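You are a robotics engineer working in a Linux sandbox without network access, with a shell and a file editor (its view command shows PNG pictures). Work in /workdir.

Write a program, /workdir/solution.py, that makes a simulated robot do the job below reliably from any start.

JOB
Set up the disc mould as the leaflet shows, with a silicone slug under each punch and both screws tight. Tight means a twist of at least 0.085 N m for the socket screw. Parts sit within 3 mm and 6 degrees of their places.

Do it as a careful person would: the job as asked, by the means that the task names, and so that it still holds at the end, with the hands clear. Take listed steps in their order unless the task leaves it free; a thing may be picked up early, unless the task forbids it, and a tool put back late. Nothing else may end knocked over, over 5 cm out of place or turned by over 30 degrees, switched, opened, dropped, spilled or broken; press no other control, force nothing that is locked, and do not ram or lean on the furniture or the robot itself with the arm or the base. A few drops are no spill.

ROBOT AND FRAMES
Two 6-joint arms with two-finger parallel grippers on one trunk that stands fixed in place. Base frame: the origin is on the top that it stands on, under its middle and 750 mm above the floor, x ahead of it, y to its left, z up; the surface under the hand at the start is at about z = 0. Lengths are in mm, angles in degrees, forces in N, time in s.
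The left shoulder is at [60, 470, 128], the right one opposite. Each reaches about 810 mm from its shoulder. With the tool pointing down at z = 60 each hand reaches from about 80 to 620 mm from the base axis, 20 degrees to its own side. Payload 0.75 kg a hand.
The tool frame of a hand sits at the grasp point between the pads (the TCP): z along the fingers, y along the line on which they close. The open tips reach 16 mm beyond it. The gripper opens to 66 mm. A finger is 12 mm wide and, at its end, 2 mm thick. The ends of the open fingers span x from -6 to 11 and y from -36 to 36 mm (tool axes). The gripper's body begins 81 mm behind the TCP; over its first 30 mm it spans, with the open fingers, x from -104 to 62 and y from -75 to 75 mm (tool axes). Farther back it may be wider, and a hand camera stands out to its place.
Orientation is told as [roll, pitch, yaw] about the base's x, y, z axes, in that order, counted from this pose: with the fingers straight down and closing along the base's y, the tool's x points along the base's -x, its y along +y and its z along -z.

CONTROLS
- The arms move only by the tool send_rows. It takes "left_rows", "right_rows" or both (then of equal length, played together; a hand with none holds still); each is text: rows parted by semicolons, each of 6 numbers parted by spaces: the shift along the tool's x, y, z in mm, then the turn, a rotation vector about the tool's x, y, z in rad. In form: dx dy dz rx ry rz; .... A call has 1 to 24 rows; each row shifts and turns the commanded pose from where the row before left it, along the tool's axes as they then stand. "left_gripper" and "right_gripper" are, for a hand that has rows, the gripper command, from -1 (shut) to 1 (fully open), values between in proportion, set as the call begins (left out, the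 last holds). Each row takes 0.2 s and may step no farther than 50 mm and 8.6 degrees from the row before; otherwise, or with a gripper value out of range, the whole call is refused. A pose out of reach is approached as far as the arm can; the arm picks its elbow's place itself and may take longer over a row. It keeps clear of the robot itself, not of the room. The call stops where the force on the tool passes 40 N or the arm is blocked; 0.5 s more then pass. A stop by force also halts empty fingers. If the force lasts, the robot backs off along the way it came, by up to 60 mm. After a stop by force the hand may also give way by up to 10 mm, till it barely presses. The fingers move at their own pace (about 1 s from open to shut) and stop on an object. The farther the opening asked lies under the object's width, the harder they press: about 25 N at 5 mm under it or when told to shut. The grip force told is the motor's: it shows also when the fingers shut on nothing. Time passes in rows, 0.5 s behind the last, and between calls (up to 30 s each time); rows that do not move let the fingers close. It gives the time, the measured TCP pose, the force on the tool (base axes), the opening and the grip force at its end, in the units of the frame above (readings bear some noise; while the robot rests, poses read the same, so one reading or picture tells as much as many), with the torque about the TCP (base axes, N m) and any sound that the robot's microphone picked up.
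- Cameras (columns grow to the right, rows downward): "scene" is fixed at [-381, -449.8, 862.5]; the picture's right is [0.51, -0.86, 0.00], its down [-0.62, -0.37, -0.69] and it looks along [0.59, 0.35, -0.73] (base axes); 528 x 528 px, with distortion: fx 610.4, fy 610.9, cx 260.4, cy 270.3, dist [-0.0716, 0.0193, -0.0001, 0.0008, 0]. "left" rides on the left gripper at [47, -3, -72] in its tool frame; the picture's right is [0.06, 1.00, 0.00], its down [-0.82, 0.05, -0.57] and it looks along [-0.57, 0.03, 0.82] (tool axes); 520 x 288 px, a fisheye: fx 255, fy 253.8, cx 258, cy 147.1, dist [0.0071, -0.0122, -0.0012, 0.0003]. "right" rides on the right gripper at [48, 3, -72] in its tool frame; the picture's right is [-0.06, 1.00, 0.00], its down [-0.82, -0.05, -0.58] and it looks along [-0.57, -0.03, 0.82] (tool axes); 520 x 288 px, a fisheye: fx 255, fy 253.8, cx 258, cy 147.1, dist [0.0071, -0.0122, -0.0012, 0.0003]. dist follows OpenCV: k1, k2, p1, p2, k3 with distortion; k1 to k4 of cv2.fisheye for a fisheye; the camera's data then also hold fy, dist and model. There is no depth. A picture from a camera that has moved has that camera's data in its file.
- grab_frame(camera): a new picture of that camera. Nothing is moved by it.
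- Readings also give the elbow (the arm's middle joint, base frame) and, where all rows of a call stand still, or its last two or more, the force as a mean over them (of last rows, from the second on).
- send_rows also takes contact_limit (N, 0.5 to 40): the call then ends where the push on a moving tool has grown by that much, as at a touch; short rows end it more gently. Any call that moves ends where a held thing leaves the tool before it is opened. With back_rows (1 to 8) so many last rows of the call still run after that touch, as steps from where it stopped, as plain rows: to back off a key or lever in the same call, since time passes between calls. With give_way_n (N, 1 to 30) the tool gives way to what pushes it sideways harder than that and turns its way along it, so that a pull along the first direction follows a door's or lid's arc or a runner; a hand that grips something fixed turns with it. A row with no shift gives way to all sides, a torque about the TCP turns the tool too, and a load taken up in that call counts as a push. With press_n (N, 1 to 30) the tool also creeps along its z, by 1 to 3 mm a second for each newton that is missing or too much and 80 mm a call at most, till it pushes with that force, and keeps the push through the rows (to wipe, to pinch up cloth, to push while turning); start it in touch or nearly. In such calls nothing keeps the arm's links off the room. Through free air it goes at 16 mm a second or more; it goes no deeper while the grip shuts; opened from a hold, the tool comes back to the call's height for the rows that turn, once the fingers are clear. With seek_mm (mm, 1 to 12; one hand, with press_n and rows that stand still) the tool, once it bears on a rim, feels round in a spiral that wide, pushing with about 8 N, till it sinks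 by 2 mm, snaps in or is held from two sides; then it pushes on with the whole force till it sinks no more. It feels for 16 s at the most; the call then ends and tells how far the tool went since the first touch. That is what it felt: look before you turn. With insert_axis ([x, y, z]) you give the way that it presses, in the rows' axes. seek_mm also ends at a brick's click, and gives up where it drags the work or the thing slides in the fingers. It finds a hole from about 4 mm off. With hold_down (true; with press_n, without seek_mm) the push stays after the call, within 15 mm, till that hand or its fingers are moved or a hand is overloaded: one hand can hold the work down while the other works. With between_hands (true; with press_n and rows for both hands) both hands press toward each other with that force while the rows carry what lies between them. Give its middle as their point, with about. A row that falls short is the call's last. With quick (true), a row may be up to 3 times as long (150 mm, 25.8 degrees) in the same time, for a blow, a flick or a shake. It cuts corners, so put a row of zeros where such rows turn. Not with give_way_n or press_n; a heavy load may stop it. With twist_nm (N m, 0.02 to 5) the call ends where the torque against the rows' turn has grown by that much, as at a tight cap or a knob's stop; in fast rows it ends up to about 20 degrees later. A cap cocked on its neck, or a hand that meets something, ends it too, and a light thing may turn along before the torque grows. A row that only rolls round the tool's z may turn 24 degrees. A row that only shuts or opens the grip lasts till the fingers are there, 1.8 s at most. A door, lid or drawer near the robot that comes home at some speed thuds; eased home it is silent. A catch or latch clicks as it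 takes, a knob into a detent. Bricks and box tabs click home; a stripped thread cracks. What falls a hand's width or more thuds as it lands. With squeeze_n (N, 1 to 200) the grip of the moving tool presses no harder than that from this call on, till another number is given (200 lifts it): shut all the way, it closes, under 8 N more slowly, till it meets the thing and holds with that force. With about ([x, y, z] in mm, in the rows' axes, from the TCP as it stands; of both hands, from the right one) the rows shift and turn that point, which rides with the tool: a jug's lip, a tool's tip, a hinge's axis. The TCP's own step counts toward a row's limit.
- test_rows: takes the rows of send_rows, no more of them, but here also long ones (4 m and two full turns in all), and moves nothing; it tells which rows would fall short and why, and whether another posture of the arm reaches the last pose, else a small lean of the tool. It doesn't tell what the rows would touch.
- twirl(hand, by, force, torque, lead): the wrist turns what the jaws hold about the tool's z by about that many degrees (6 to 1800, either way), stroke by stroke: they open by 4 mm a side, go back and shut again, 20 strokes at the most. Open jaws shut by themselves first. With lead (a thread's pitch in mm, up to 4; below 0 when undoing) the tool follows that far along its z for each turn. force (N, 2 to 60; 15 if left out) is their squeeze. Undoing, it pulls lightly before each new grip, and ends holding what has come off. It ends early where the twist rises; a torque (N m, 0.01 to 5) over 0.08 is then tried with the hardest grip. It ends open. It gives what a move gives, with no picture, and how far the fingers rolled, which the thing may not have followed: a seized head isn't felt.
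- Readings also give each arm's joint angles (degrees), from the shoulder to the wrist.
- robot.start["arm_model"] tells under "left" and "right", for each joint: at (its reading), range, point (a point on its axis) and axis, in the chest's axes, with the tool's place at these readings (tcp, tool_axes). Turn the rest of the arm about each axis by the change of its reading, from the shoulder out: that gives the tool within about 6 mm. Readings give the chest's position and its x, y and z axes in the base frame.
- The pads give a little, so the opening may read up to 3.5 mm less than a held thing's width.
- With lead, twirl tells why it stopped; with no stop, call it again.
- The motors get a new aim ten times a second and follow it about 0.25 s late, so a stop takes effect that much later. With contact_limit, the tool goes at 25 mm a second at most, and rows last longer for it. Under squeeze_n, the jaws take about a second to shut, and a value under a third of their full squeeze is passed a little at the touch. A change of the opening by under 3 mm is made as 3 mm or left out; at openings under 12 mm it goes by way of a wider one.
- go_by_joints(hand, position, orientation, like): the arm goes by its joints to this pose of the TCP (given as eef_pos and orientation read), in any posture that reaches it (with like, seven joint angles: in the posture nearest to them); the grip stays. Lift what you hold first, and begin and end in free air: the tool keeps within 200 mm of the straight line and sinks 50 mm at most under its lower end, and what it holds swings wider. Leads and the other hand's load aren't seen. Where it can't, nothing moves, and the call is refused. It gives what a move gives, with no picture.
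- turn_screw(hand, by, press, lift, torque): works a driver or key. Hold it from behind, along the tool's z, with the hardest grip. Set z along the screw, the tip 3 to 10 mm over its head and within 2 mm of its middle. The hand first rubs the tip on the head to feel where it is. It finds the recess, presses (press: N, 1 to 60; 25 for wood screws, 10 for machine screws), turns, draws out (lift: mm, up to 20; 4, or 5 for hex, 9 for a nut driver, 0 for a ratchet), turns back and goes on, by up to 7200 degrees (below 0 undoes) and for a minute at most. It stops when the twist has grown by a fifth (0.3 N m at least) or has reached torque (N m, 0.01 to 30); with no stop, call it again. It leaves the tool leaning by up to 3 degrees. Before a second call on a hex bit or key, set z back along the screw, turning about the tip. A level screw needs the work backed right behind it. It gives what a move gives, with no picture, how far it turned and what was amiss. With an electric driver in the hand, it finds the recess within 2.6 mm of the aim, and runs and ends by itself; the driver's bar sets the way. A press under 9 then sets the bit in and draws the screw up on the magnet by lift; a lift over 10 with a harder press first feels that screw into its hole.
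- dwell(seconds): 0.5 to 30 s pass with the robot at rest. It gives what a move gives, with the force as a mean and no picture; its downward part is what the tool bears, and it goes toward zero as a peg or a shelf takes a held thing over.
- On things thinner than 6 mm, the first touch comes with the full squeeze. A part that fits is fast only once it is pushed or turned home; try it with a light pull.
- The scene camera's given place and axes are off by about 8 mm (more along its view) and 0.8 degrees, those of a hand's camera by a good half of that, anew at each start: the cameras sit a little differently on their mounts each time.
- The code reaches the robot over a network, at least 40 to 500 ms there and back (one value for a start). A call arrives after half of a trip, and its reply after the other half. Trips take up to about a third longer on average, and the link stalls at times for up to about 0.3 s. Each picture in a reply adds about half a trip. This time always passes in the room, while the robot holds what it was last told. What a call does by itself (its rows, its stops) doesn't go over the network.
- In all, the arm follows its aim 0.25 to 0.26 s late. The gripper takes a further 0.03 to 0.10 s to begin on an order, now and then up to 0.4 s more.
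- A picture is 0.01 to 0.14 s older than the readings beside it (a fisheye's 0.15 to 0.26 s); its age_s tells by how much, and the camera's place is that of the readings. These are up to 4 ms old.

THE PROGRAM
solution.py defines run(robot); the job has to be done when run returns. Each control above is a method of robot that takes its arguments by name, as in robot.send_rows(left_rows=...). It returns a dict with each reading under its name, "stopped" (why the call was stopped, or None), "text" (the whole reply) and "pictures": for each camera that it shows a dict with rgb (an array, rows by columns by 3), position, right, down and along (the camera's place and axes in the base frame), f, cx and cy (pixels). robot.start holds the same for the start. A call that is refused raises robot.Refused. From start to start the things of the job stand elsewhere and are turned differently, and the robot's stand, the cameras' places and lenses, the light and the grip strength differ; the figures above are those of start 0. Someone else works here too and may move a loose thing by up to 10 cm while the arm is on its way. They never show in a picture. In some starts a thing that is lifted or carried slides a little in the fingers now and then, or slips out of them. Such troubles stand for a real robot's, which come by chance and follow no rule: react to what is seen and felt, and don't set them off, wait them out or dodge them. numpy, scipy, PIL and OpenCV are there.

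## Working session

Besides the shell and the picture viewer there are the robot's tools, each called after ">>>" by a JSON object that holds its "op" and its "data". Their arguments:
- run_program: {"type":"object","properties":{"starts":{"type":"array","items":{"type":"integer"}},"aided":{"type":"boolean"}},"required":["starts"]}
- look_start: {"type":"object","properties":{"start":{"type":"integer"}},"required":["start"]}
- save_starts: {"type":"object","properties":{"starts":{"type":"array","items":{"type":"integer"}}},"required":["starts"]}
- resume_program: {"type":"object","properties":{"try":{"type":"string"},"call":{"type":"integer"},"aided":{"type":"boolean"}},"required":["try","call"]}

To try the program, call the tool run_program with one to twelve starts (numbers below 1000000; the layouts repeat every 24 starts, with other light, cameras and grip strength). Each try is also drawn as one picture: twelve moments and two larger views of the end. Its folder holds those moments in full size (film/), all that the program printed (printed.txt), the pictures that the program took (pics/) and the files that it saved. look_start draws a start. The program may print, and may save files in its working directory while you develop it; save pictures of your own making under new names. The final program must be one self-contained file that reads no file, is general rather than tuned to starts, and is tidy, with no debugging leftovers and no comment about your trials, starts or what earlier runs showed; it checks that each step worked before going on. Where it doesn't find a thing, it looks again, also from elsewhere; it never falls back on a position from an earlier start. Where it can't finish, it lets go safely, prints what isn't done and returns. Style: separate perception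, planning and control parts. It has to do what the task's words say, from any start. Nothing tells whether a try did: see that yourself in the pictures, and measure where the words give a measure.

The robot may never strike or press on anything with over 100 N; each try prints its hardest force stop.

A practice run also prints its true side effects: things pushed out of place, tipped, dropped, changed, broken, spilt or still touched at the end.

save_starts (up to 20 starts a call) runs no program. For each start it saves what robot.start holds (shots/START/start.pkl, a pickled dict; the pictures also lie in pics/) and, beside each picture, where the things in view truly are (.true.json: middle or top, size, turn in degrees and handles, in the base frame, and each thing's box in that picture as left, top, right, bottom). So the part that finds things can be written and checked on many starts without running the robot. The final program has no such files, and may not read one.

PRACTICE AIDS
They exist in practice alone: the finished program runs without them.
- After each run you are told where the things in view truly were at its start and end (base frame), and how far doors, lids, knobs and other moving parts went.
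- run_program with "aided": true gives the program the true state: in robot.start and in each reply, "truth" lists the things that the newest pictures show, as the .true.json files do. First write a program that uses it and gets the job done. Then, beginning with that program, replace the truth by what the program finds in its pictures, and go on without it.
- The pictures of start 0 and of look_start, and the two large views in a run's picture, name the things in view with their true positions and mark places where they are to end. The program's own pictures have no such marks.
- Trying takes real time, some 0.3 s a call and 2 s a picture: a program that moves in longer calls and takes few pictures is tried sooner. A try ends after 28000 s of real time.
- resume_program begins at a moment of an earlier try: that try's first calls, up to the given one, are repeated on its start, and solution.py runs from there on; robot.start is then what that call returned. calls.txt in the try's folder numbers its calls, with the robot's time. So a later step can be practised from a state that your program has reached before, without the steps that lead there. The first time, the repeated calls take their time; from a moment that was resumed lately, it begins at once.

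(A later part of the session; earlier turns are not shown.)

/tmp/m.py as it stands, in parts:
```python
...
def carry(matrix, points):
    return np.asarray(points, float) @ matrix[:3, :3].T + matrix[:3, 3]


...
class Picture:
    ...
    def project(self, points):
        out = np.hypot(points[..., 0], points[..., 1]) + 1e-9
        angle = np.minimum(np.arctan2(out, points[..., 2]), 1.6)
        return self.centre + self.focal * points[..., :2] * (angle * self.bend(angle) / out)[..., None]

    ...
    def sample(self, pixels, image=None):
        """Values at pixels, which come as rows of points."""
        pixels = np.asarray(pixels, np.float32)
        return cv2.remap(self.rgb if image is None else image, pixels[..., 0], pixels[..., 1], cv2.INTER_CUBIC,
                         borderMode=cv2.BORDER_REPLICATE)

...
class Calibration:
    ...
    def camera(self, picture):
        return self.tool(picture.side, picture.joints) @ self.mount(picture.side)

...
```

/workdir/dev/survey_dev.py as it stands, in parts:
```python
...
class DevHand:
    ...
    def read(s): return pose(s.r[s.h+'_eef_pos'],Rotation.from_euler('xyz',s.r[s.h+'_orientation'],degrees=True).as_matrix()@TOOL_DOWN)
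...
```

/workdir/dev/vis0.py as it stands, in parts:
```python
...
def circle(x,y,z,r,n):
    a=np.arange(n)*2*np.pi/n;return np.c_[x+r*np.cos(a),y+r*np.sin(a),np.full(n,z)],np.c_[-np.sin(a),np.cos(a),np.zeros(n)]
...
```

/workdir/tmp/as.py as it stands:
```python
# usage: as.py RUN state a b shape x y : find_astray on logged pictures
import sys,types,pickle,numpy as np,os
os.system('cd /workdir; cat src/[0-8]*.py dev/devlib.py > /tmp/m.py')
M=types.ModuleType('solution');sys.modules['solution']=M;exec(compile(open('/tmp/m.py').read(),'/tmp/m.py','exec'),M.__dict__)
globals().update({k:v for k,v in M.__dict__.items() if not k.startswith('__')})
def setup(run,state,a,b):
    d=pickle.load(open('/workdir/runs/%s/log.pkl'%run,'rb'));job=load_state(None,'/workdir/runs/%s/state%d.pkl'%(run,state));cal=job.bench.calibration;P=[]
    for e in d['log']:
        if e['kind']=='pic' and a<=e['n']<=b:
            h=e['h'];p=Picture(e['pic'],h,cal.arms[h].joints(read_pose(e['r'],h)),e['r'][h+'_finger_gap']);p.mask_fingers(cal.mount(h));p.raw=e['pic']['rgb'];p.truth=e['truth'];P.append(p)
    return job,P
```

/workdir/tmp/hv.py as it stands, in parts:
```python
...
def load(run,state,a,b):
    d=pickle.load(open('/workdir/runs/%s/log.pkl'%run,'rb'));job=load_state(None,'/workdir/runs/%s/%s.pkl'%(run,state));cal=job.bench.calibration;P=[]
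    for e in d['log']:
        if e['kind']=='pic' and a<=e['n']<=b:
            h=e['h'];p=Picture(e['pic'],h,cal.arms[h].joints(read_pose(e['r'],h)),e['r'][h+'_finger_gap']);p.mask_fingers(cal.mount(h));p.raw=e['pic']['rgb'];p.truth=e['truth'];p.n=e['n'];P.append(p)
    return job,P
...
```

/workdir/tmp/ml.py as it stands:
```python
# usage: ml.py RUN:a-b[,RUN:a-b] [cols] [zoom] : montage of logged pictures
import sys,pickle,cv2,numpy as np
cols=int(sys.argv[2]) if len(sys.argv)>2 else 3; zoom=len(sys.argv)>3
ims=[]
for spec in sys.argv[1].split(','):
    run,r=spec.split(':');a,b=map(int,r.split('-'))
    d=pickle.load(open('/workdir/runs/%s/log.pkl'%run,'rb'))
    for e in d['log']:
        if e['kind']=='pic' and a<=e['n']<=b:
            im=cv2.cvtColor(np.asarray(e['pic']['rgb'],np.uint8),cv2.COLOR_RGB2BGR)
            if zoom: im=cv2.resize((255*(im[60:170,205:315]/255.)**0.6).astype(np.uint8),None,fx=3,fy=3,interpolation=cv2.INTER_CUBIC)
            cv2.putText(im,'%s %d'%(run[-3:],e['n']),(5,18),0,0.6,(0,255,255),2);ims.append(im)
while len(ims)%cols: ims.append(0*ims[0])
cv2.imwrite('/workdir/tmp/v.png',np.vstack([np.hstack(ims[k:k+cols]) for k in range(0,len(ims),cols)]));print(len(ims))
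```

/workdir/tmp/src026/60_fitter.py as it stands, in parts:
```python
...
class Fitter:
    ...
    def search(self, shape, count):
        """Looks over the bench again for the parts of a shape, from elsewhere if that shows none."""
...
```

```bash
cd /workdir; for s in 101 104 108 111 106 107; do echo == $s; awk '/FORCED DROP pillar/{p=1} p' runs/041_start$s/notes.txt | grep -E 'FORCED|TROUBLE|near|suspects|cands|take|spare|END' | cut -c1-175 | head -12; done
```

```text
== 101
 915 FORCED DROP pillar 3.5602497002659277 [173.68  -8.73   4.75]
 918 TROUBLE Trouble DROP 
 937 near pillar [161. -35.  99.] 4 (array([150.17, -48.18,   5.85]), 90)
 937  take pillar right -48 192 11.7 29.7 look [169.72 -13.68   5.85] 90
 941   spare pillar 0.44 0.96 [ 9.28  1.68 -0.11 -0.11  0.06 -1.47]
 941 TROUBLE Absent the pillar is not where it was 
 959 near pillar [150. -48.   6.] 4 (array([149.95, -48.01,   5.85]), 90)
 959  take pillar right -96 180 11.7 29.7 look [129.77 -82.14   5.85] 90
 964   spare pillar 0.48 1.00 [-0.85 -0.51 -0.05  0.04 -0.02 -0.65]
 964 TROUBLE Absent the pillar is not where it was 
 983 near pillar [150. -48.   6.] 4 None
1007   spare pillar 0.33 0.71 [-1.72 -2.01 -0.04 -0.03 -0.13  0.  ]
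== 104
 969 FORCED DROP pillar 5.988450970471419 [113.23  64.56   4.05]
 972 TROUBLE Trouble DROP 
 990 near pillar [124.  40.  97.] 4 None
1019   spare pillar 0.27 0.68 [-0.08 -0.35 -0.01  0.04  0.01  0.  ]
1019   spare pillar 0.10 0.68 [ 0.43 -0.22  0.01  0.03  0.    0.  ]
1019   spare pillar 0.18 0.67 [-0.38  0.73 -0.02  0.04 -0.05 -0.  ]
1019   spare pillar 0.32 0.71 [-1.74  2.37 -0.04 -0.04 -0.04  0.  ]
1019   spare pillar 0.70 0.72 [ 0.24  1.15 -0.02 -0.11  0.04  0.  ]
1019   spare pillar 0.41 0.68 [-1.08 -0.33 -0.01  0.11 -0.02  0.  ]
1019   spare pillar 0.10 0.68 [-0.25 -0.35 -0.01 -0.   -0.01  0.  ]
1019 cands pillar []
1019 suspects pillar [[288.0, -268.0, 39.0], [34.0, -39.0, 16.0], [291.0, -328.0, 39.0], [60.0, 3.0, 6.0], [-77.0, -52.0, 6.0], [-119.0, -11.0, 6.0], [-52.0, 32.0, 6.0], [-58.
== 108
 949 FORCED DROP pillar 8.032923208811212 [ 171.68 -110.83    5.5 ]
 952 TROUBLE Trouble DROP 
 972   spare pillar 0.30 0.68 [-1.67 -0.4  -0.05  0.05 -0.    0.  ]
 972   spare pillar 0.40 0.68 [-4.26  2.28 -0.21 -0.1  -0.01  0.  ]
 972   spare pillar 0.19 0.68 [ 1.9   1.81  0.03 -0.02  0.03  0.  ]
 972   spare pillar 0.29 0.68 [ 0.27 -3.44  0.12  0.09 -0.05  0.  ]
 972 near pillar [171. -83. 100.] 4 None
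 997   spare pillar 0.35 0.68 [4.03 0.17 0.08 0.05 0.07 0.  ]
 997   spare pillar 0.35 0.68 [-1.59 -1.98 -0.03  0.1   0.02  0.  ]
 997   spare pillar 0.20 0.68 [ 0.18 -0.59 -0.01  0.01  0.02  0.  ]
 997   spare pillar 0.28 0.68 [-0.82 -0.19 -0.02  0.03 -0.01  0.  ]
 997   spare pillar 0.29 0.68 [ 1.15  0.24  0.01 -0.01  0.02  0.  ]
== 111
1031 FORCED DROP pillar 2.4362064641122956 [54.91 18.74  3.26]
1034 TROUBLE Trouble DROP 
1053 near pillar [ 64.  -6. 100.] 4 None
1077   spare pillar 0.24 0.68 [ 0.19 -1.03 -0.03  0.02  0.02  0.  ]
1077   spare pillar 0.28 0.68 [ 4.55 -0.76  0.03  0.04  0.1   0.  ]
1077   spare pillar 0.17 0.71 [ 0.32  0.24 -0.    0.   -0.    0.  ]
1077   spare pillar 0.33 0.71 [-3.64  2.88 -0.06  0.12 -0.19  0.  ]
1077   spare pillar 0.73 0.70 [-0.07  0.99 -0.01 -0.1   0.    0.  ]
1077   spare pillar 0.35 0.68 [ 0.99 -0.51 -0.02 -0.01  0.04  0.  ]
1077   spare pillar 0.20 0.68 [ 0.26 -0.71 -0.02  0.01  0.03  0.  ]
1077   spare pillar 0.36 0.68 [ 0.03 -3.79 -0.04  0.1   0.03  0.  ]
1077   spare pillar 0.46 0.68 [-5.3  -1.09 -0.06  0.09 -0.12  0.  ]
== 106
 880 FORCED DROP pillar 8.879853506800202 [125.52  51.55   4.59]
 883 TROUBLE Trouble DROP 
 901 near pillar [118.  25. 100.] 4 None
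 930   spare pillar 0.41 0.71 [-0.24  0.33 -0.    0.04 -0.01  0.  ]
 930   spare pillar 0.16 0.70 [-0.18  0.03 -0.   -0.06  0.01 -0.  ]
 930   spare pillar 0.41 0.68 [-0.26 -0.63 -0.01  0.05  0.08  0.  ]
 930   spare pillar 0.42 0.71 [-0.08  0.47 -0.01 -0.14  0.04  0.  ]
 930   spare pillar 0.19 0.68 [-1.3   0.67 -0.03 -0.01 -0.03  0.  ]
 930   spare pillar 0.19 0.71 [ 0.28 -0.24  0.01  0.02 -0.01  0.  ]
 930 cands pillar []
 930 suspects pillar [[115.0, 4.0, 6.0], [114.0, -37.0, 30.0], [129.0, 40.0, 11.0], [272.0, -370.0, 38.0], [154.0, -101.0, 39.0], [332.0, -162.0, 9.0], [328.0, -204.0, 10.0], 
 943 near pillar [114. -37.  30.] 4 None
== 107
 804 FORCED DROP pillar 5.854285033049081 [160.78   7.1    3.28]
 807 TROUBLE Trouble DROP 
 826 near pillar [156. -19.  97.] 4 None
 850   spare pillar 0.26 0.71 [ 1.1   0.7   0.01 -0.02 -0.02  0.  ]
 850   spare pillar 0.31 0.71 [ 0.98  0.3   0.03 -0.06 -0.01 -0.  ]
 850   spare pillar 0.20 0.71 [ 0.4  -0.56  0.01 -0.    0.   -0.  ]
 850   spare pillar 0.35 0.71 [-1.95  0.88 -0.03  0.01 -0.06  0.  ]
 850   spare pillar 0.72 0.72 [-0.48 -0.24 -0.01  0.04 -0.06  0.  ]
 850 cands pillar []
 850 suspects pillar [[311.0, -249.0, 34.0], [324.0, -325.0, 38.0], [159.0, -41.0, 7.0], [172.0, -8.0, 17.0], [170.0, -90.0, 21.0], [-77.0, -53.0, 6.0], [-119.0, -13.0, 6.0], 
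 863   spare pillar 0.13 0.68 [ 0.12 -0.6  -0.02  0.02  0.    0.  ]
 863   spare pillar 0.18 0.68 [-0.5   0.02 -0.01  0.02 -0.01  0.  ]
```

```bash
cd /workdir; cat src/25_astray.py src/32_plan.py; sed -n 1,151p src/24_find.py
```

```text
# ======================================================================================================
# Perception: finding a part that has been dropped, in whatever pose
# ======================================================================================================

PLAIN = (BOLSTER, RETAINER, PRESS_PLATE, RACK)   # things against which a part shows
UNSEEN = 0.3   # the strangeness of a pixel that tells nothing


def mat_region(picture):
    """The pixels within the outline of the mat."""
    mat = cv2.erode((has_colour(picture.rgb, "mat") * picture.clear).astype(np.uint8), np.ones((11, 11)))
    return cv2.fillConvexPoly(mat, cv2.convexHull(cv2.findNonZero(mat)), 1) if mat.any() else mat


def strangeness(view, shape):
    """For each pixel, from 0 to 1: whether it may show a part of this shape that is not among the known things."""
    picture = view.picture
    rows, columns = picture.lens.shape
    rays = 700 * picture.rays(np.dstack(np.meshgrid(np.arange(columns), np.arange(rows))).reshape(-1, 2).astype(float))

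    def covered(things, swell):
        return hidden_by(things, rays, np.zeros(3), swell).reshape(rows, columns)

    plain = [thing for thing in view.blockers if thing.shape in PLAIN]
    blind = (picture.clear * mat_region(picture) == 0) | covered([t for t in view.blockers if t not in plain], 2.5)
    if isinstance(shape, Block):
        return np.where(blind, UNSEEN, has_colour(picture.rgb, shape.colour)).astype(np.float32)
    known = blind.astype(np.uint8)
    for thing in plain:
        known |= covered([thing], 2.5) & ~covered([thing], -2.5)
        for pixel in visible_edges(picture, thing.shape, thing.pose, ())[1]:
            cv2.circle(known, tuple(map(int, np.round(pixel))), 4, 1, -1)
    slope = sum((cv2.Sobel(picture.rgb, -1, *order, scale=0.125) ** 2).sum(2) for order in ((0, 1), (1, 0)))
    grain = max(6.0 ** 2, 16 * np.median(slope[~blind])) if not blind.all() else 1.0
    edges = np.clip(2 * slope / (slope + grain) - 0.6, 0, 1) * (cv2.dilate(known, np.ones((3, 3))) == 0)
    across = int(1.5 * shape.radius * picture.focal[0] / view.camera[2, 3]) | 1
    filled = cv2.morphologyEx(edges, cv2.MORPH_CLOSE, cv2.getStructuringElement(cv2.MORPH_ELLIPSE, (across, across)))
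    return np.maximum(filled, UNSEEN * known).astype(np.float32)


class Search:
    """A random search for the poses at which a shape covers what is strange in all the views."""

    def __init__(self, views, shape, others):
        self.views, self.shape, self.others = views, shape, others
        self.maps = [strangeness(view, shape) for view in views]
        self.random = np.random.default_rng(0)
        skin = shape.skin() - UP * shape.height / 2
        self.body = 0.9 * skin[np.linspace(0, len(skin) - 1, 30).astype(int)]

    def rate(self, middles, turns, blur):
        """How well each pose does. The middles are raised so that the shape stays out of the bench."""
        offsets = self.body @ turns.as_matrix().transpose(0, 2, 1)
        middles[:, 2] = np.maximum(middles[:, 2], -offsets[..., 2].min(1) / 0.9)
        total = -9.0 * (gaps_to(self.others, middles) == 0)
        for view, strange in zip(self.views, self.maps):
            pixels = view.picture.project(carry(inv(view.camera), middles[:, None] + offsets))
            total = total + np.log(view.picture.sample(pixels, cv2.GaussianBlur(strange, (0, 0), blur)).mean(1) + 0.1)
        return total - len(self.views) * (np.log(UNSEEN + 0.1) + 0.002 * middles[:, 2])

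    def bears_out(self, fit):
        """Whether a fit whose edges are faint covers much that is strange."""
        turns = Rotation.from_matrix(fit.pose[None, :3, :3])
        rate = self.rate(Thing(self.shape, fit.pose).middle[None].copy(), turns, 1.5)[0]
        return fit.score > 0.47 and rate > 0.6 * len(self.views)

    def places(self, low, high, count):
        """The middles that do best within these bounds, well apart from each other."""
        middles = np.vstack([self.random.uniform((*low, -40), (*high, 85), (20000, 3))
                             for _ in range(int(np.prod(high - low) / 200 ** 2) + 1)])
        rates = np.hstack([self.rate(part, Rotation.random(len(part), random_state=self.random), 3.0)
                           for part in np.split(middles, len(middles) // 10000)])
        places = []
        while len(places) < count and rates.max() > -0.2:
            places.append(middles[rates.argmax()])
            rates[norm((middles - places[-1])[:, :2], axis=1) < 35] = -np.inf
        return places

    def poses(self, place, count=2000, keep=60):
        """The poses that do best near a place, each also end over end; for a turned part also all ways round there."""
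        size = norm(self.body, axis=1).max()
        middles = place + self.random.normal(0, 5 + size / 4, (count, 3))
        turns = Rotation.random(count, random_state=self.random)
        for scatter in (6.0, 4.0, 3.0, 2.0, 1.5, 1.0):
            best = np.resize(np.argsort(-self.rate(middles, turns, scatter / 2 + 1))[:keep], count)
            noise = self.random.normal(0, scatter, (2, count, 3)) * (np.arange(count) >= keep)[:, None]
            middles, turns = middles[best] + noise[0], Rotation.from_rotvec(noise[1] / size) * turns[best]
        flips = [pose(rotation=turn((angle, 0, 0))) @ pose(-UP * self.shape.height / 2) for angle in (0, np.pi)]
        poses = [pose(middles[k], turns[k].as_matrix()) @ flip for k in range(0, keep, keep // 6) for flip in flips]
        ways = [(yaw, tilt) for tilt, step in ((18, 72), (54, 40), (88, 30), (126, 45), (165, 120))
                for yaw in range(0, 360, step)]
        return poses + [tilted(self.shape, middles[0], *way) for way in ways if self.shape.rests]


def standing_poses(views, shape, level):
    """The poses at which single views show the top of a shape that stands at this level."""
    cell = 2.5 if isinstance(shape, Block) else 1.0
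    return [guess for view in views
            for guess in Overhead(view.picture, view.camera, level + shape.height, cell).matches(shape, 5)
            if has_its_colour(view.picture, shape, inv(view.camera) @ guess, view.blockers)]


def gaps_to(things, points):
    return np.min([thing.shape.distance(carry(inv(thing.pose), points)) for thing in things], axis=0)


def settled(shape, matrix, others):
    """The part at this pose, set right; None if it could not stay so, as it floats or lies inside other things."""
    middle = UP * shape.height / 2
    if isinstance(shape, Round) and len(shape.steps) == 1 and tilt_of(matrix) > 100:
        matrix = matrix @ pose(2 * middle, turn((np.pi, 0, 0)))
    part, low, skin = Thing(shape, at_rest(shape, matrix)), Thing(shape, on_bench(shape, matrix)), shape.skin() - middle
    core = carry(matrix, middle + skin - np.clip(skin, -4, 4))
    if core[:, 2].min() < -1 or gaps_to(others, core).min() == 0:
        return None
    if not is_propped(shape, matrix) and norm(low.middle - part.middle) < 4:
        return low
    return part if gaps_to(others, carry(matrix, middle + skin)).min() < 7 else None


def has_body_colour(views, part):
    """Whether a small part has its colour all along. Steel mirrors what is around it, and is not tested."""
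    colour = {SCREW: "dark", SLUG: "white", PUNCH: "brass"}.get(part.shape)
    axis = carry(part.pose, axis_of(part.shape))
    shares = [colour_share(view.picture, carry(inv(view.camera), axis), colour, view.blockers)
              for view in views if colour]
    return not colour or np.mean([share for share in shares if share is not None] or [0]) > 0.5


def find_astray(views, shape, place, others):
    """The part near a place that fits all the views best, or None. It may stand, lie or lean, also on other things."""
    middle = pose(UP * shape.height / 2)

    def fits_from(starts, degrees):
        starts = [start for start in starts if norm((start[:3, 3] - place)[:2]) < 170]
        fits = [fit_views(views, shape, start, spread_in(middle, spread(8, degrees)), COARSE) for start in starts]
        return [fit for fit in fits if fit.seen > 1.3 and has_body_colour(views, Thing(shape, fit.pose))
                and settled(shape, fit.pose, others)]

    def best_of(fits):
        return sorted(fits, key=lambda fit: -fit.support * (0.7 if is_propped(shape, fit.pose) else 1))[:1]

    levels = {round(thing.place[2] + thing.shape.height) for thing in others if thing.shape in PLAIN
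              and thing.shape.distance(carry(inv(thing.pose), [place * (1, 1, 0)]))[0] < 100}
    fits = fits_from([guess for level in {0} | levels for guess in standing_poses(views, shape, level)], (0.5, 0.5, 5))
    search = Search(views, shape, others)
    steps = [*np.diag([0, 0, 0, 0.4, 0.4, 0])[3:5], *np.diag([0, 0, 0, -0.4, -0.4, 0])[3:5],
             *np.outer((-0.25, 0, 0.25), [0, 0, shape.height, 0, 0, 0])]
    for spot in search.places(place[:2] - 100, place[:2] + 100, 3):
        for fit in best_of(fits_from(search.poses(spot), 20)):
            fits += fits_from([fit.pose @ middle @ step_pose(step) @ inv(middle) for step in steps], 20)
    fits = best_of([fit for fit in fits if fit.score > 0.58] or [fit for fit in fits if search.bears_out(fit)])
    note('astray', ['%.2f %.1f %.0f' % (fit.score, fit.seen, fit.support) for fit in fits])  #DEV
    return settled(shape, fits[0].pose, others) if fits else None


# ======================================================================================================
# Planning: clearances and paths
# ======================================================================================================

# Balls (x, y, z, radius) that cover the gripper, in the tool's frame; a finger's y counts from the half opening.
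FINGER_BALLS = np.array([(0.5, 1, 14.5, 1.8), (6.5, 1, 14.5, 1.8), (-1, 2.5, 8, 3), (7, 2.5, 8, 3), (-3, 4.5, 0, 4.5),
                         (7, 4.5, 0, 4.5), (-5, 7, -10, 7), (8, 7, -10, 7), (-9, 11, -25, 11), (8, 11, -25, 11),
                         (-12, 13, -45, 16), (12, 13, -45, 16), (0, 13, -62, 20)], float)
BODY_BALLS = np.array([(0, y, -85, 26) for y in (-62, -31, 0, 31, 62)]
                      + [(x, y, z, 30) for x, z in ((-95, -117), (-68, -122)) for y in (-10, 10)]
                      + [(-35, 0, -115, 32), (48, 0, -82, 19), (0, 0, -120, 40), (0, 0, -160, 40), (0, 0, -200, 42)],
                      float)
LINK_RADIUS = 38.0
SIDE_WALL = -585.0   # the least y that is free, beside the right arm
MOST_OVERHANG = {"left": 150.0, "right": 48.0}


class Space:
    """The room that one hand has among obstacles, with its fingers so far open and perhaps a thing in them."""

    def __init__(self, side, obstacles, opening, held=None):
        self.side, self.arm = side, Arm(side)
        self.obstacles = [*obstacles, *MAST, ARM_FEET[side]]
        fingers = FINGER_BALLS + (0, opening / 2, 0, 0)
        self.balls = np.vstack([fingers, fingers * (1, -1, 1, 1), BODY_BALLS])
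        if held is not None:
            skin = carry(held.pose, held.shape.skin())
            self.balls = np.vstack([self.balls, np.c_[skin, np.full(len(skin), 4.0)]])

    def clearance(self, postures):
        """For each posture, the least gap to anything. Past a joint limit it is below zero."""
        centres, limits = [], []
        for joints in postures:
            _, points, tool = self.arm.chain(joints)
            forearm = points[2] + np.linspace(0, 0.85, 6)[:, None] * (points[4] - points[2])
            centres.append(np.vstack([carry(tool, self.balls[:, :3]), forearm]))
            limits.append(min(5 * self.arm.margin(joints), MOST_OVERHANG[self.side] - self.arm.overhang(joints)))
        centres, radii = np.array(centres), np.r_[self.balls[:, 3], np.full(6, LINK_RADIUS)]
        gaps = np.minimum(centres[..., 2] + np.where(radii > 10, 0, 6), centres[..., 1] - SIDE_WALL)
        flat = centres.reshape(-1, 3)
        for thing in self.obstacles:
            gaps = np.minimum(gaps, thing.shape.distance(carry(inv(thing.pose), flat)).reshape(gaps.shape))
        limits = np.array(limits)
        return np.minimum((gaps - radii).min(1), np.where(limits < 0, limits, np.inf))

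    def postures(self, tools):
        """Joints for tool poses, and their clearances; out of reach they are far below zero."""
        postures = [self.arm.joints(tool) for tool in tools]
        reached = [norm(pose_gap(self.arm.tool(joints), tool)[:3]) < 0.5 for joints, tool in zip(postures, tools)]
        return np.array(postures), np.where(reached, self.clearance(postures), -100.0)

    def passable(self, start, end, slack):
        """Whether the way keeps its distance; near its ends, as much as these ends have will do."""
        count = int(np.abs((end - start) / (3, 3, 3, 8, 6, 10)).max()) + 3
        gaps = self.clearance(np.linspace(start, end, count))
        steps = np.arange(count)
        return np.all(gaps >= np.minimum(slack, np.minimum(gaps[0] + 2 * steps, gaps[-1] + 2 * steps[::-1]) - 1.5))

    def stations(self, start, end):
        """Postures that a path from start to end may go by, the shortest detours first."""
        over = [self.arm.joints(shifted(self.arm.tool(joints), shift + UP * rise))
                for joints in (start, (start + end) / 2, end) for rise in (35, 80, 130)
                for shift in [0 * UP, *ring(0, 0, 0, 0.8 * rise, 6)[0]]]
        high = [np.array([waist, shoulder, elbow, 0, pitch, roll])
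                for waist in (start[0], (start[0] + end[0]) / 2, end[0], 40, 65)
                for shoulder, elbow, pitch in ((-8, 100, 105), (-8, 85, 110), (5, 85, 100))
                for roll in (start[5], (start[5] + end[5]) / 2, end[5])]
        options = np.array(over + high)
        options = options[self.clearance(options) > 20]
        return sorted(options, key=lambda via: effort(start, via) + effort(via, end))

    def path(self, start, end):
        """Stations in joint space after the start."""
        for slack in (20.0, 8.0):
            if self.passable(start, end, slack):
                return [end]
            stations = self.stations(start, end)
            outward, inward = [], []
            for via in stations:
                leaves, arrives = self.passable(start, via, slack), self.passable(via, end, slack)
                if leaves and arrives:
                    return [via, end]
                outward += [via] * bool(leaves)
                inward += [via] * bool(arrives)
            for first, second in sorted(itertools.product(outward[:12], inward[:12]), key=lambda pair: effort(*pair)):
                if self.passable(first, second, slack):
                    return [first, second, end]
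        raise Trouble(f"the {self.side} arm finds no free way")


def effort(start, end):
    return norm((end - start) * (1, 1, 1, 0.4, 0.5, 0.15))


# ======================================================================================================
# Perception: finding things anywhere in a picture
# ======================================================================================================

BENCH_LOW, BENCH_HIGH = np.array([-130.0, -560.0]), np.array([520.0, 560.0])


def tints(rgb):
    """Red against green, blue against green (both logarithmic), and green."""
    logs = np.log(np.maximum(rgb, 0) + 8)
    return logs[..., 0] - logs[..., 1], logs[..., 2] - logs[..., 1], rgb[..., 1]


def has_colour(rgb, colour):
    red, blue, green = tints(rgb)
    neutral = (np.abs(red) < 0.13) & (np.abs(blue) < 0.16)
    mat = (red < -0.09) & (blue < 0.1)
    return {"mat": mat,
            "mat or its sheen": mat | ((red < 0.03) & (np.abs(blue) < 0.16) & (green < 140)),
            "steel": neutral & (green > 45),
            "white": neutral & (green > 115),
            "red": red > 0.3,
            "blue": (red < -0.25) & (blue > 0.08),
            "brass": (red > -0.06) & ((blue < -0.25) | (green > 200)),
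            "beige": (red > -0.06) & (red < 0.3) & (blue < 0.0) & (green > 70),
            "dark": neutral & (green < 60),
            "black": (np.abs(red) < 0.25) & (np.abs(blue) < 0.3)}[colour]


class Overhead:
    """A picture redrawn as a map of one level over the bench. Rows run along x and columns along y."""

    def __init__(self, picture, camera, level, cell):
        reach = 1.7 * (camera[2, 3] - level)
        low, high = np.maximum(camera[:2, 3] - reach, BENCH_LOW), np.minimum(camera[:2, 3] + reach, BENCH_HIGH)
        x, y = np.meshgrid(*[np.arange(a, max(b, a + 20), cell) for a, b in zip(low, high)], indexing="ij")
        self.eye, self.cell, self.points = camera[:3, 3], cell, np.dstack([x, y, np.full(x.shape, level)])
        pixels = picture.project(carry(inv(camera), self.points))
        self.rgb = picture.sample(pixels)
        self.valid = picture.shows(pixels) & (norm(self.points[..., :2] - camera[:2, 3], axis=2) < reach)

    def edge_field(self, blur):
        """Edges as vectors of doubled angle and of length up to one, so that light and dark may be either way."""
        along_x, along_y = (cv2.Sobel(self.rgb, -1, *order, scale=0.125) for order in ((0, 1), (1, 0)))
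        xx, xy, yy = ((a * b).sum(2) for a, b in ((along_x, along_x), (along_x, along_y), (along_y, along_y)))
        weight = cv2.erode(self.valid.astype(np.float32), np.ones((3, 3))) / (xx + yy + 6.0 ** 2)
        return [cv2.GaussianBlur(part * weight, (0, 0), blur) for part in (xx - yy, 2 * xy)]

    def peaks(self, values, least, count):
        """The cells of the highest local maxima."""
        cells = np.argwhere((values > least) & (values == cv2.dilate(values, np.ones((7, 7)))))
        return sorted(map(tuple, cells), key=lambda cell: -values[cell])[:count]

    def matches(self, shape, count, blur=0.7):
        """The upright poses at which the edges of the shape's top match best."""
        field_parts, valid = self.edge_field(blur), self.valid.astype(np.float32)
        points, tangents = shape.top_edges()
        half = int(norm(points[:, :2], axis=1).max() / self.cell) + 2
        best, best_yaw = np.zeros(valid.shape, np.float32), np.zeros(valid.shape)
        for yaw in np.arange(0.0, 360.0 if shape is BOLSTER else 180.0, 4.0) if isinstance(shape, Block) else [0.0]:
            cells = np.round(carry(flat_pose(0, 0, yaw), points)[:, :2] / self.cell).astype(int) + half
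            doubled = 2 * (np.arctan2(tangents[:, 1], tangents[:, 0]) + np.radians(yaw + 90))
            sums = []
            for image, weights in zip([*field_parts, valid], (np.cos(doubled), np.sin(doubled), 1.0)):
                kernel = np.zeros((2 * half + 1, 2 * half + 1), np.float32)
                np.add.at(kernel, tuple(cells.T), weights)
                sums.append(cv2.filter2D(image, -1, kernel / len(points), borderType=cv2.BORDER_CONSTANT))
            score = (sums[0] + sums[1]) / np.maximum(sums[2], 0.7)
            best, best_yaw = np.maximum(best, score), np.where(score > best, yaw, best_yaw)
        return [flat_pose(*self.points[cell][:2], best_yaw[cell], self.points[cell][2] - shape.height)
                for cell in self.peaks(best, 0.22, count)]


def colour_share(picture, points, colour, blockers=()):
    """The share of these points, given in the camera's frame, that show a colour; None if too few are in sight."""
    pixels = picture.project(points)
    seen = picture.shows(pixels) & ~hidden_by(blockers, points, np.zeros(3))
    return has_colour(picture.sample(pixels[seen][None]), colour).mean() if seen.sum() > 5 else None


def has_its_colour(picture, shape, camera_part, blockers):
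    return (colour_share(picture, carry(camera_part, shape.face()), shape.colour, blockers) or 0) > 0.5


def axis_of(shape):
    return line(UP, UP * (shape.height - 1), 16)[0]


def is_not_mat(picture, shape, camera_part, blockers):
    """The test for a part that is seen from the side, where it has lights and shades."""
    mat = colour_share(picture, carry(camera_part, axis_of(shape)), "mat", blockers)
    return mat is not None and mat < 0.5


def looks_like(picture, shape, camera_part, blockers):
    """Whether a thing's top has its colour, with the mat around it."""
    around = colour_share(picture, carry(camera_part, shape.surround(9)), "mat or its sheen",
                          [*blockers, Thing(shape, camera_part)])
    return has_its_colour(picture, shape, camera_part, blockers) and (around is None or around > 0.5)


def find_loose(picture, camera, shape, others, rough=False):
    """Fits of all things of one shape that stand on the mat, the best first. Rough is for an uncalibrated arm."""
    flat = isinstance(shape, Block)
    cell = 2.5 if flat else float(np.clip((camera[2, 3] - shape.height) / 220, 0.7, 1.3))
    blockers, found = [other.seen_from(camera) for other in others], []
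    for guess in Overhead(picture, camera, shape.height, cell).matches(shape, 5 if flat else 14):
        taken = others + [Thing(shape, camera @ fit.pose) for fit in found]
        if any(thing.shape.distance(carry(inv(thing.pose), guess[None, :3, 3] + 5 * UP))[0] < 7 for thing in taken):
            continue
        guess = inv(camera) @ guess
        if not looks_like(picture, shape, guess, blockers):
            continue
        covariance = spread_in(inv(guess), spread(9, 3)) if rough else spread((3, 3, 1.5), (0.4, 0.4, 3))
        starts = [pose(), flat_pose(0, 0, 180)] if shape is BOLSTER else [pose()]
        fit = max((fit_around(picture, shape, guess @ start, covariance, star(4, 4) if rough else [pose()],
                              COARSE if flat else FINE, blockers) for start in starts), key=lambda fit: fit.score)
        if fit.score > (0.72 if flat else 0.58) and fit.seen > 0.5 and looks_like(picture, shape, fit.pose, blockers):
            found.append(fit)
    return sorted(found, key=lambda fit: -fit.score)


def paper_rim(picture, camera, others):
    """Points of the bench at which, going ahead, the mat gives way to paper."""
    view = Overhead(picture, camera, 0.0, 3.0)
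    paper, mat = (has_colour(view.rgb, colour) & view.valid for colour in ("white", "mat"))
    paper |= has_colour(view.rgb, "beige") & (view.rgb[..., 1] > 170) & view.valid
    rim = np.roll(paper, -1, 0) & paper & ~np.roll(paper, 1, 0) & (np.roll(mat, 2, 0) | np.roll(mat, 4, 0))
    points = view.points[rim & (view.points[..., 0] > 180)]
    return points[~hidden_by(others, points, view.eye, 9.0)]


def fit_leaflet(rim):
    """The leaflet on its stand, which leans back from the longest straight part of the rim; None if there is none."""
    best = (25, None, None)
    for yaw in np.arange(-50.0, 50.0, 1.5):
        points = carry(flat_pose(0, 0, -yaw), rim)
        bins = np.clip(points[:, 0] / 3, 0, 400).astype(int)
        counts = np.convolve(np.bincount(bins, minlength=4), np.ones(4), "same")
        if counts.max() > best[0]:
            best = (counts.max(), yaw, points[np.abs(points[:, 0] - 3 * counts.argmax()) < 8])
    _, yaw, points = best
    if yaw is None:
        return None
    first, last = np.percentile(points[:, 1], (1, 99))
    width = max(last - first, 2 * LEAFLET_WIDTH - (last - first)) + 30
    foot = flat_pose(0, 0, yaw) @ pose((np.median(points[:, 0]), (first + last) / 2, 0))
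    return Thing(Block("leaflet", "white", 80.0, width, LEAFLET_HEIGHT),
                 foot @ pose(rotation=turn((0, np.radians(LEAFLET_LEAN), 0))) @ pose((40, 0, 0)))
```

```bash
cd /workdir; python tmp/ml.py 041_start101:925-942,041_start107:812-826 3; for s in 101 104 108 111 106 107; do echo == $s; awk '/FORCED DROP pillar/{p=1} p' runs/041_start$s/notes.txt | grep -E 'TROUBLE|near|astray|suspects|take|END' | cut -c1-150 | head -22; done
```

```text
9
== 101
 918 TROUBLE Trouble DROP 
 937 astray ['0.53 4.0 27']
 937 near pillar [161. -35.  99.] 4 (array([150.17, -48.18,   5.85]), 90)
 937  take pillar right -48 192 11.7 29.7 look [169.72 -13.68   5.85] 90
 941 TROUBLE Absent the pillar is not where it was 
 959 astray ['0.53 4.0 28']
 959 near pillar [150. -48.   6.] 4 (array([149.95, -48.01,   5.85]), 90)
 959  take pillar right -96 180 11.7 29.7 look [129.77 -82.14   5.85] 90
 964 TROUBLE Absent the pillar is not where it was 
 983 astray []
 983 near pillar [150. -48.   6.] 4 None
1007 suspects pillar [[144.0, -56.0, 8.0], [169.0, -17.0, 7.0], [130.0, -90.0, 27.0], [290.0, -251.0, 38.0], [293.0, -296.0, 39.0], [181.0, -51.0, 9.0
1020 astray []
1020 near pillar [130. -90.  27.] 4 None
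1033 astray []
1033 near pillar [ 290. -251.   38.] 4 None
1062 suspects pillar [[146.0, -44.0, 11.0], [164.0, -9.0, 29.0], [127.0, -78.0, 13.0], [182.0, -39.0, 9.0], [233.0, 546.0, 11.0], [269.0, 545.0, 13.0]
1075 astray []
1075 near pillar [233. 546.  11.] 4 None
1088 astray []
1088 near pillar [269. 545.  13.] 4 None
1112 suspects pillar [[147.0, -46.0, 9.0], [142.0, -82.0, 38.0], [162.0, -14.0, 7.0], [290.0, -244.0, 38.0], [292.0, -299.0, 38.0], [177.0, -65.0, 8.0
== 104
 972 TROUBLE Trouble DROP 
 990 astray []
 990 near pillar [124.  40.  97.] 4 None
1019 suspects pillar [[288.0, -268.0, 39.0], [34.0, -39.0, 16.0], [291.0, -328.0, 39.0], [60.0, 3.0, 6.0], [-77.0, -52.0, 6.0], [-119.0, -11.0, 6.0], 
1032 astray []
1032 near pillar [ 288. -268.   39.] 4 None
1047 astray []
1047 near pillar [ 34. -39.  16.] 4 None
1074 suspects pillar [[53.0, -7.0, 29.0], [35.0, -47.0, 8.0], [434.0, 277.0, 5.0], [-93.0, -29.0, 5.0], [-89.0, 110.0, 6.0], [-127.0, 16.0, 6.0], [-10
1074 near pillar [434. 277.   5.] 0 False
1076 near pillar [-93. -29.   5.] 0 False
1097 suspects pillar [[295.0, -272.0, 40.0], [58.0, -17.0, 6.0], [289.0, -327.0, 38.0], [40.0, -49.0, 20.0], [-104.0, -118.0, 6.0], [-96.0, 34.0, 6.0]
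1110 astray []
1110 near pillar [ 289. -327.   38.] 4 None
1124 astray []
1124 near pillar [-104. -118.    6.] 4 None
1124 TROUBLE Absent no pillar is in sight 
1138 TROUBLE Trouble the pillar is not home 
1164 suspects pillar [[288.0, -268.0, 39.0], [291.0, -328.0, 39.0], [34.0, -40.0, 16.0], [60.0, 3.0, 6.0], [-77.0, -52.0, 6.0], [-119.0, -11.0, 6.0], 
1179 astray []
1179 near pillar [60.  3.  6.] 4 None
1179 near pillar [-52.  31.   6.] 0 False
== 108
 952 TROUBLE Trouble DROP 
 972 astray []
 972 near pillar [171. -83. 100.] 4 None
 997 suspects pillar [[270.0, -144.0, 38.0], [263.0, -202.0, 44.0], [254.0, -68.0, 7.0], [254.0, -108.0, 14.0], [435.0, -289.0, 6.0], [478.0, -229.0, 
1010 astray []
1010 near pillar [ 270. -144.   38.] 4 None
1023 astray []
1023 near pillar [ 263. -202.   44.] 4 None
1052 suspects pillar [[425.0, 373.0, 28.0], [436.0, 416.0, 7.0], [250.0, -68.0, 11.0], [434.0, 466.0, 7.0], [444.0, 525.0, 7.0], [-35.0, -79.0, 6.0], 
1065 astray []
1065 near pillar [425. 373.  28.] 4 None
1078 astray []
1078 near pillar [436. 416.   7.] 4 None
1098 suspects pillar [[272.0, -150.0, 37.0], [260.0, -196.0, 47.0], [250.0, -77.0, 15.0], [252.0, -113.0, 27.0], [449.0, -214.0, 5.0], [472.0, -64.0, 
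1111 astray []
1111 near pillar [250. -77.  15.] 4 None
1111 near pillar [ 449. -214.    5.] 0 False
1111 TROUBLE Absent no pillar is in sight 
1125 TROUBLE Trouble the pillar is not home 
1152 suspects pillar [[271.0, -144.0, 38.0], [263.0, -202.0, 44.0], [254.0, -68.0, 7.0], [182.0, -39.0, 9.0], [435.0, -289.0, 6.0], [254.0, -108.0, 14
1165 astray []
1165 near pillar [182. -39.   9.] 4 None
== 111
1034 TROUBLE Trouble DROP 
1053 astray []
1053 near pillar [ 64.  -6. 100.] 4 None
1077 suspects pillar [[217.0, -220.0, 40.0], [48.0, -71.0, 38.0], [48.0, -31.0, 13.0], [19.0, -51.0, 6.0], [226.0, -276.0, 37.0], [105.0, -131.0, 9.0]
1090 astray []
1090 near pillar [ 217. -220.   40.] 4 None
1103 astray []
1103 near pillar [ 48. -71.  38.] 4 None
1129 suspects pillar [[416.0, 370.0, 32.0], [439.0, 403.0, 6.0], [-4.0, 374.0, 6.0], [435.0, 478.0, 6.0], [446.0, 441.0, 6.0], [44.0, -31.0, 10.0], [4
1142 astray []
1142 near pillar [416. 370.  32.] 4 None
1155 astray []
1155 near pillar [439. 403.   6.] 4 None
1179 suspects pillar [[219.0, -223.0, 39.0], [56.0, -63.0, 37.0], [44.0, -29.0, 13.0], [15.0, -49.0, 6.0], [226.0, -272.0, 35.0], [100.0, -130.0, 9.0]
1192 astray []
1192 near pillar [ 226. -272.   35.] 4 None
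1205 astray []
1205 near pillar [ 100. -130.    9.] 4 None
1205 TROUBLE Absent no pillar is in sight 
1216 TROUBLE Trouble the pillar is not home 
1242 suspects pillar [[217.0, -220.0, 40.0], [48.0, -71.0, 38.0], [48.0, -31.0, 13.0], [226.0, -276.0, 37.0], [18.0, -51.0, 6.0], [105.0, -131.0, 9.0]
1242 near pillar [-55. -21.   9.] 0 False
== 106
 883 TROUBLE Trouble DROP 
 901 astray []
 901 near pillar [118.  25. 100.] 4 None
 930 suspects pillar [[115.0, 4.0, 6.0], [114.0, -37.0, 30.0], [129.0, 40.0, 11.0], [272.0, -370.0, 38.0], [154.0, -101.0, 39.0], [332.0, -162.0, 9.0]
 943 astray []
 943 near pillar [114. -37.  30.] 4 None
 956 astray []
 956 near pillar [ 272. -370.   38.] 4 None
 982 suspects pillar [[107.0, -4.0, 17.0], [116.0, 35.0, 25.0], [276.0, 540.0, 12.0], [233.0, 546.0, 11.0], [456.0, 311.0, 43.0], [105.0, -40.0, 12.0]
 995 astray []
 995 near pillar [276. 540.  12.] 4 None
1008 astray []
1008 near pillar [233. 546.  11.] 4 None
1032 suspects pillar [[114.0, -3.0, 8.0], [281.0, -370.0, 32.0], [111.0, -47.0, 29.0], [130.0, 42.0, 6.0], [278.0, -324.0, 42.0], [83.0, -26.0, 31.0],
1046 astray ['0.65 1.7 32']
1046 near pillar [ 278. -324.   42.] 4 (array([ 334.52, -221.2 ,   19.91]), 90)
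1046 TROUBLE Trouble no grasp suits the pillar 
1048 TROUBLE Trouble no grasp suits the pillar 
1050 TROUBLE Trouble no grasp suits the pillar 
1052 TROUBLE Trouble no grasp suits the pillar 
1054 TROUBLE Trouble no grasp suits the pillar 
1056 TROUBLE Trouble no grasp suits the pillar 
== 107
 807 TROUBLE Trouble DROP 
 826 astray []
 826 near pillar [156. -19.  97.] 4 None
 850 suspects pillar [[311.0, -249.0, 34.0], [324.0, -325.0, 38.0], [159.0, -41.0, 7.0], [172.0, -8.0, 17.0], [170.0, -90.0, 21.0], [-77.0, -53.0, 6.0
 863 astray []
 863 near pillar [ 311. -249.   34.] 4 None
 876 astray []
 876 near pillar [ 324. -325.   38.] 4 None
 905 suspects pillar [[163.0, -32.0, 6.0], [447.0, 330.0, 45.0], [275.0, 540.0, 12.0], [230.0, 547.0, 11.0], [166.0, -69.0, 8.0], [323.0, 545.0, 6.0],
 918 astray []
 918 near pillar [447. 330.  45.] 4 None
 931 astray []
 931 near pillar [275. 540.  12.] 4 None
 955 suspects pillar [[323.0, -329.0, 32.0], [301.0, -247.0, 36.0], [159.0, -43.0, 18.0], [170.0, -6.0, 15.0], [355.0, -344.0, 8.0], [169.0, -77.0, 15
 968 astray []
 968 near pillar [169. -77.  15.] 4 None
 982 astray ['0.62 1.6 24']
 982 near pillar [ 45. -27.  13.] 4 (array([165.18, -32.23,  13.06]), 90)
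 982  take pillar right 0 30 11.7 29.7 look [ 321.81 -296.42    4.  ] 0
1027 TROUBLE Trouble no grasp suits the pillar 
1029 TROUBLE Trouble no grasp suits the pillar 
1031 TROUBLE Trouble no grasp suits the pillar 
```

View /workdir/tmp/v.png

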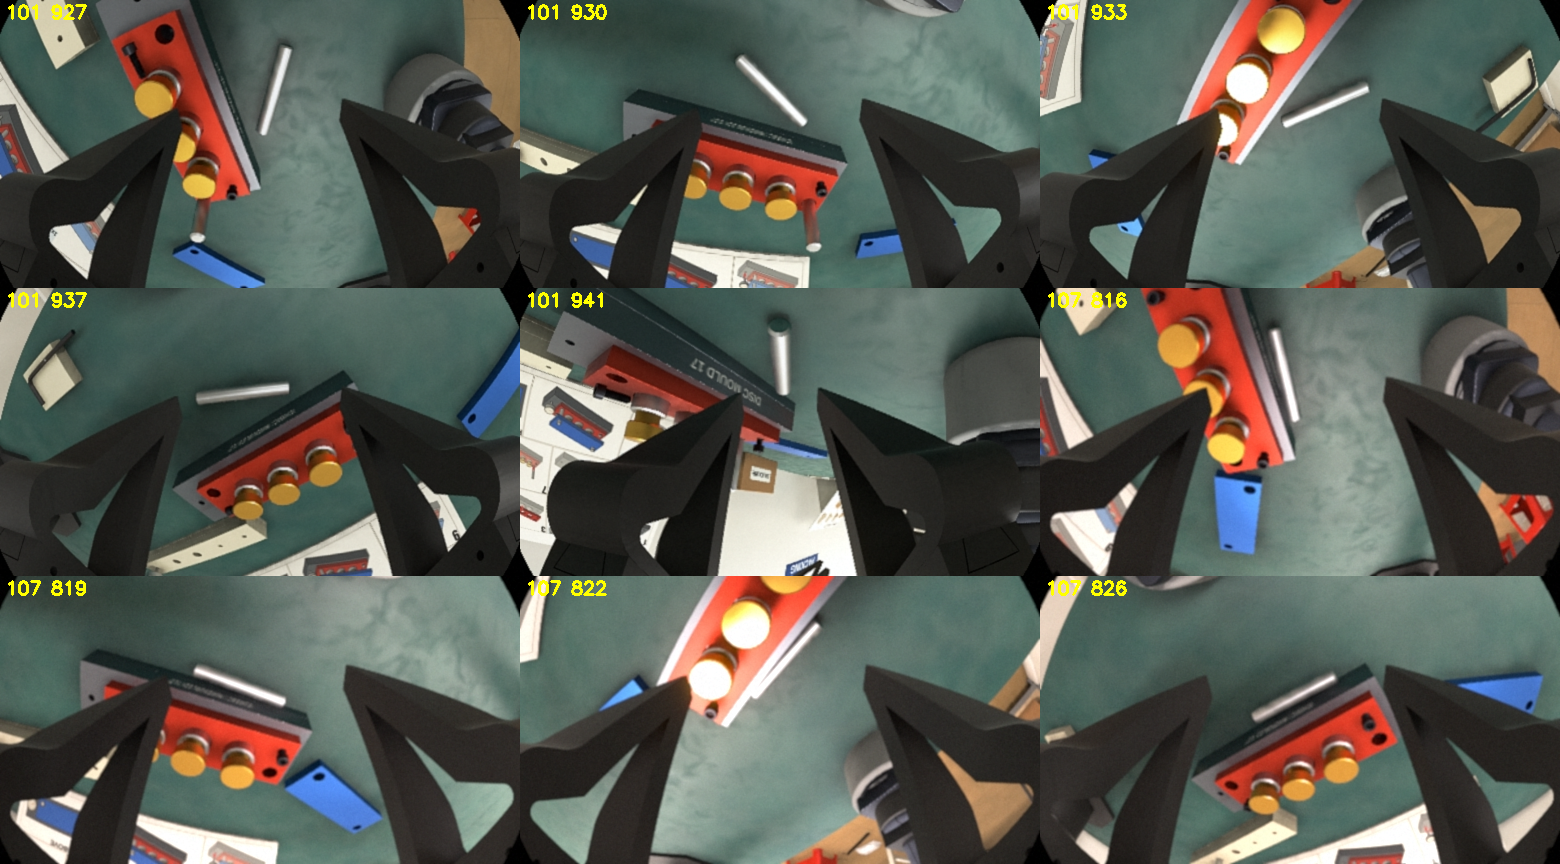

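```bash
cd /workdir; cat > tmp/pl.py <<'E'
exec(open('/workdir/tmp/hv.py').read().split("if __name__")[0])
import glob,re
def cases(pattern,shape='pillar'):
    """yields run, n, job, pictures, place for each find_near of this shape"""
    for f in sorted(glob.glob('/workdir/runs/%s/notes.txt'%pattern)):
        run=f.split('/')[-2]
        L=[l for l in open(f) if ' near '+shape in l]
        if not L: continue
        sts=sorted((int(g.split('_')[-1][:-4]),g.split('/')[-1][:-4]) for g in glob.glob('/workdir/runs/%s/state*_*.pkl'%run))
        for l in L:
            n=int(l.split()[0]);m=re.search(r'\[(.*?)\] (\d)',l);place=np.array(m.group(1).split(),float);k=int(m.group(2))
            if k>1 and sts: yield run,n,[s for j,s in sts if j<n][-1],place,k
def true_pillars(P):
    out=[]
    for p in P:
        for t in p.truth or []:
            if 'pillar' in t['name'] and t['tilt']>30: out.append(t)
    return out
if __name__=='__main__':
  ims=[]
  for run,st,a,b in (('041_start101','state18_921',925,941),('041_start107',None,812,826),('041_start106',None,888,901),('041_start111',None,1040,1053)):
    sts=sorted((int(g.split('_')[-1][:-4]),g.split('/')[-1][:-4]) for g in glob.glob('/workdir/runs/%s/state*_*.pkl'%run))
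    job,P=load(run,[s for j,s in sts if j<a][-1],a,b);t=true_pillars(P)[0];print(t)
    row=[]
    for p in P[:4]:
        cam=job.bench.calibration.camera(p)
        g=np.dstack(np.meshgrid(np.arange(-55,55,.3),np.arange(-55,55,.3),indexing='ij'))
        pts=np.dstack([g+t['centre'][:2],np.full(g.shape[:2],6.)])
        im=np.clip(p.sample(p.project(carry(inv(cam),pts))),0,255).astype(np.uint8)[...,::-1].copy()
        cv2.circle(im,(183,183),2,(0,0,255),-1);cv2.circle(im,(183,183),20,(0,0,255),1)
        row.append(im)
    ims.append(np.hstack(row))
  cv2.imwrite('/workdir/tmp/v.png',np.vstack(ims))
E
python tmp/pl.py
```

```text
{'name': 'guide pillar', 'centre': [146.0, -48.0, 6.0], 'size': [12.0, 12.0, 80.0], 'yaw': -29.0, 'tilt': 90, 'foot_top_z': [-2.0, 15.0]}
{'name': 'guide pillar', 'centre': [162.0, -30.0, 6.0], 'size': [12.0, 12.0, 80.0], 'yaw': -5.0, 'tilt': 90, 'foot_top_z': [0.0, 13.0]}
{'name': 'guide pillar', 'centre': [109.0, 5.0, 6.0], 'size': [12.0, 12.0, 80.0], 'yaw': 164.0, 'tilt': 90, 'foot_top_z': [-2.0, 15.0]}
{'name': 'guide pillar', 'centre': [52.0, -26.0, 6.0], 'size': [12.0, 12.0, 80.0], 'yaw': -1.0, 'tilt': 90, 'foot_top_z': [-1.0, 13.0]}
```

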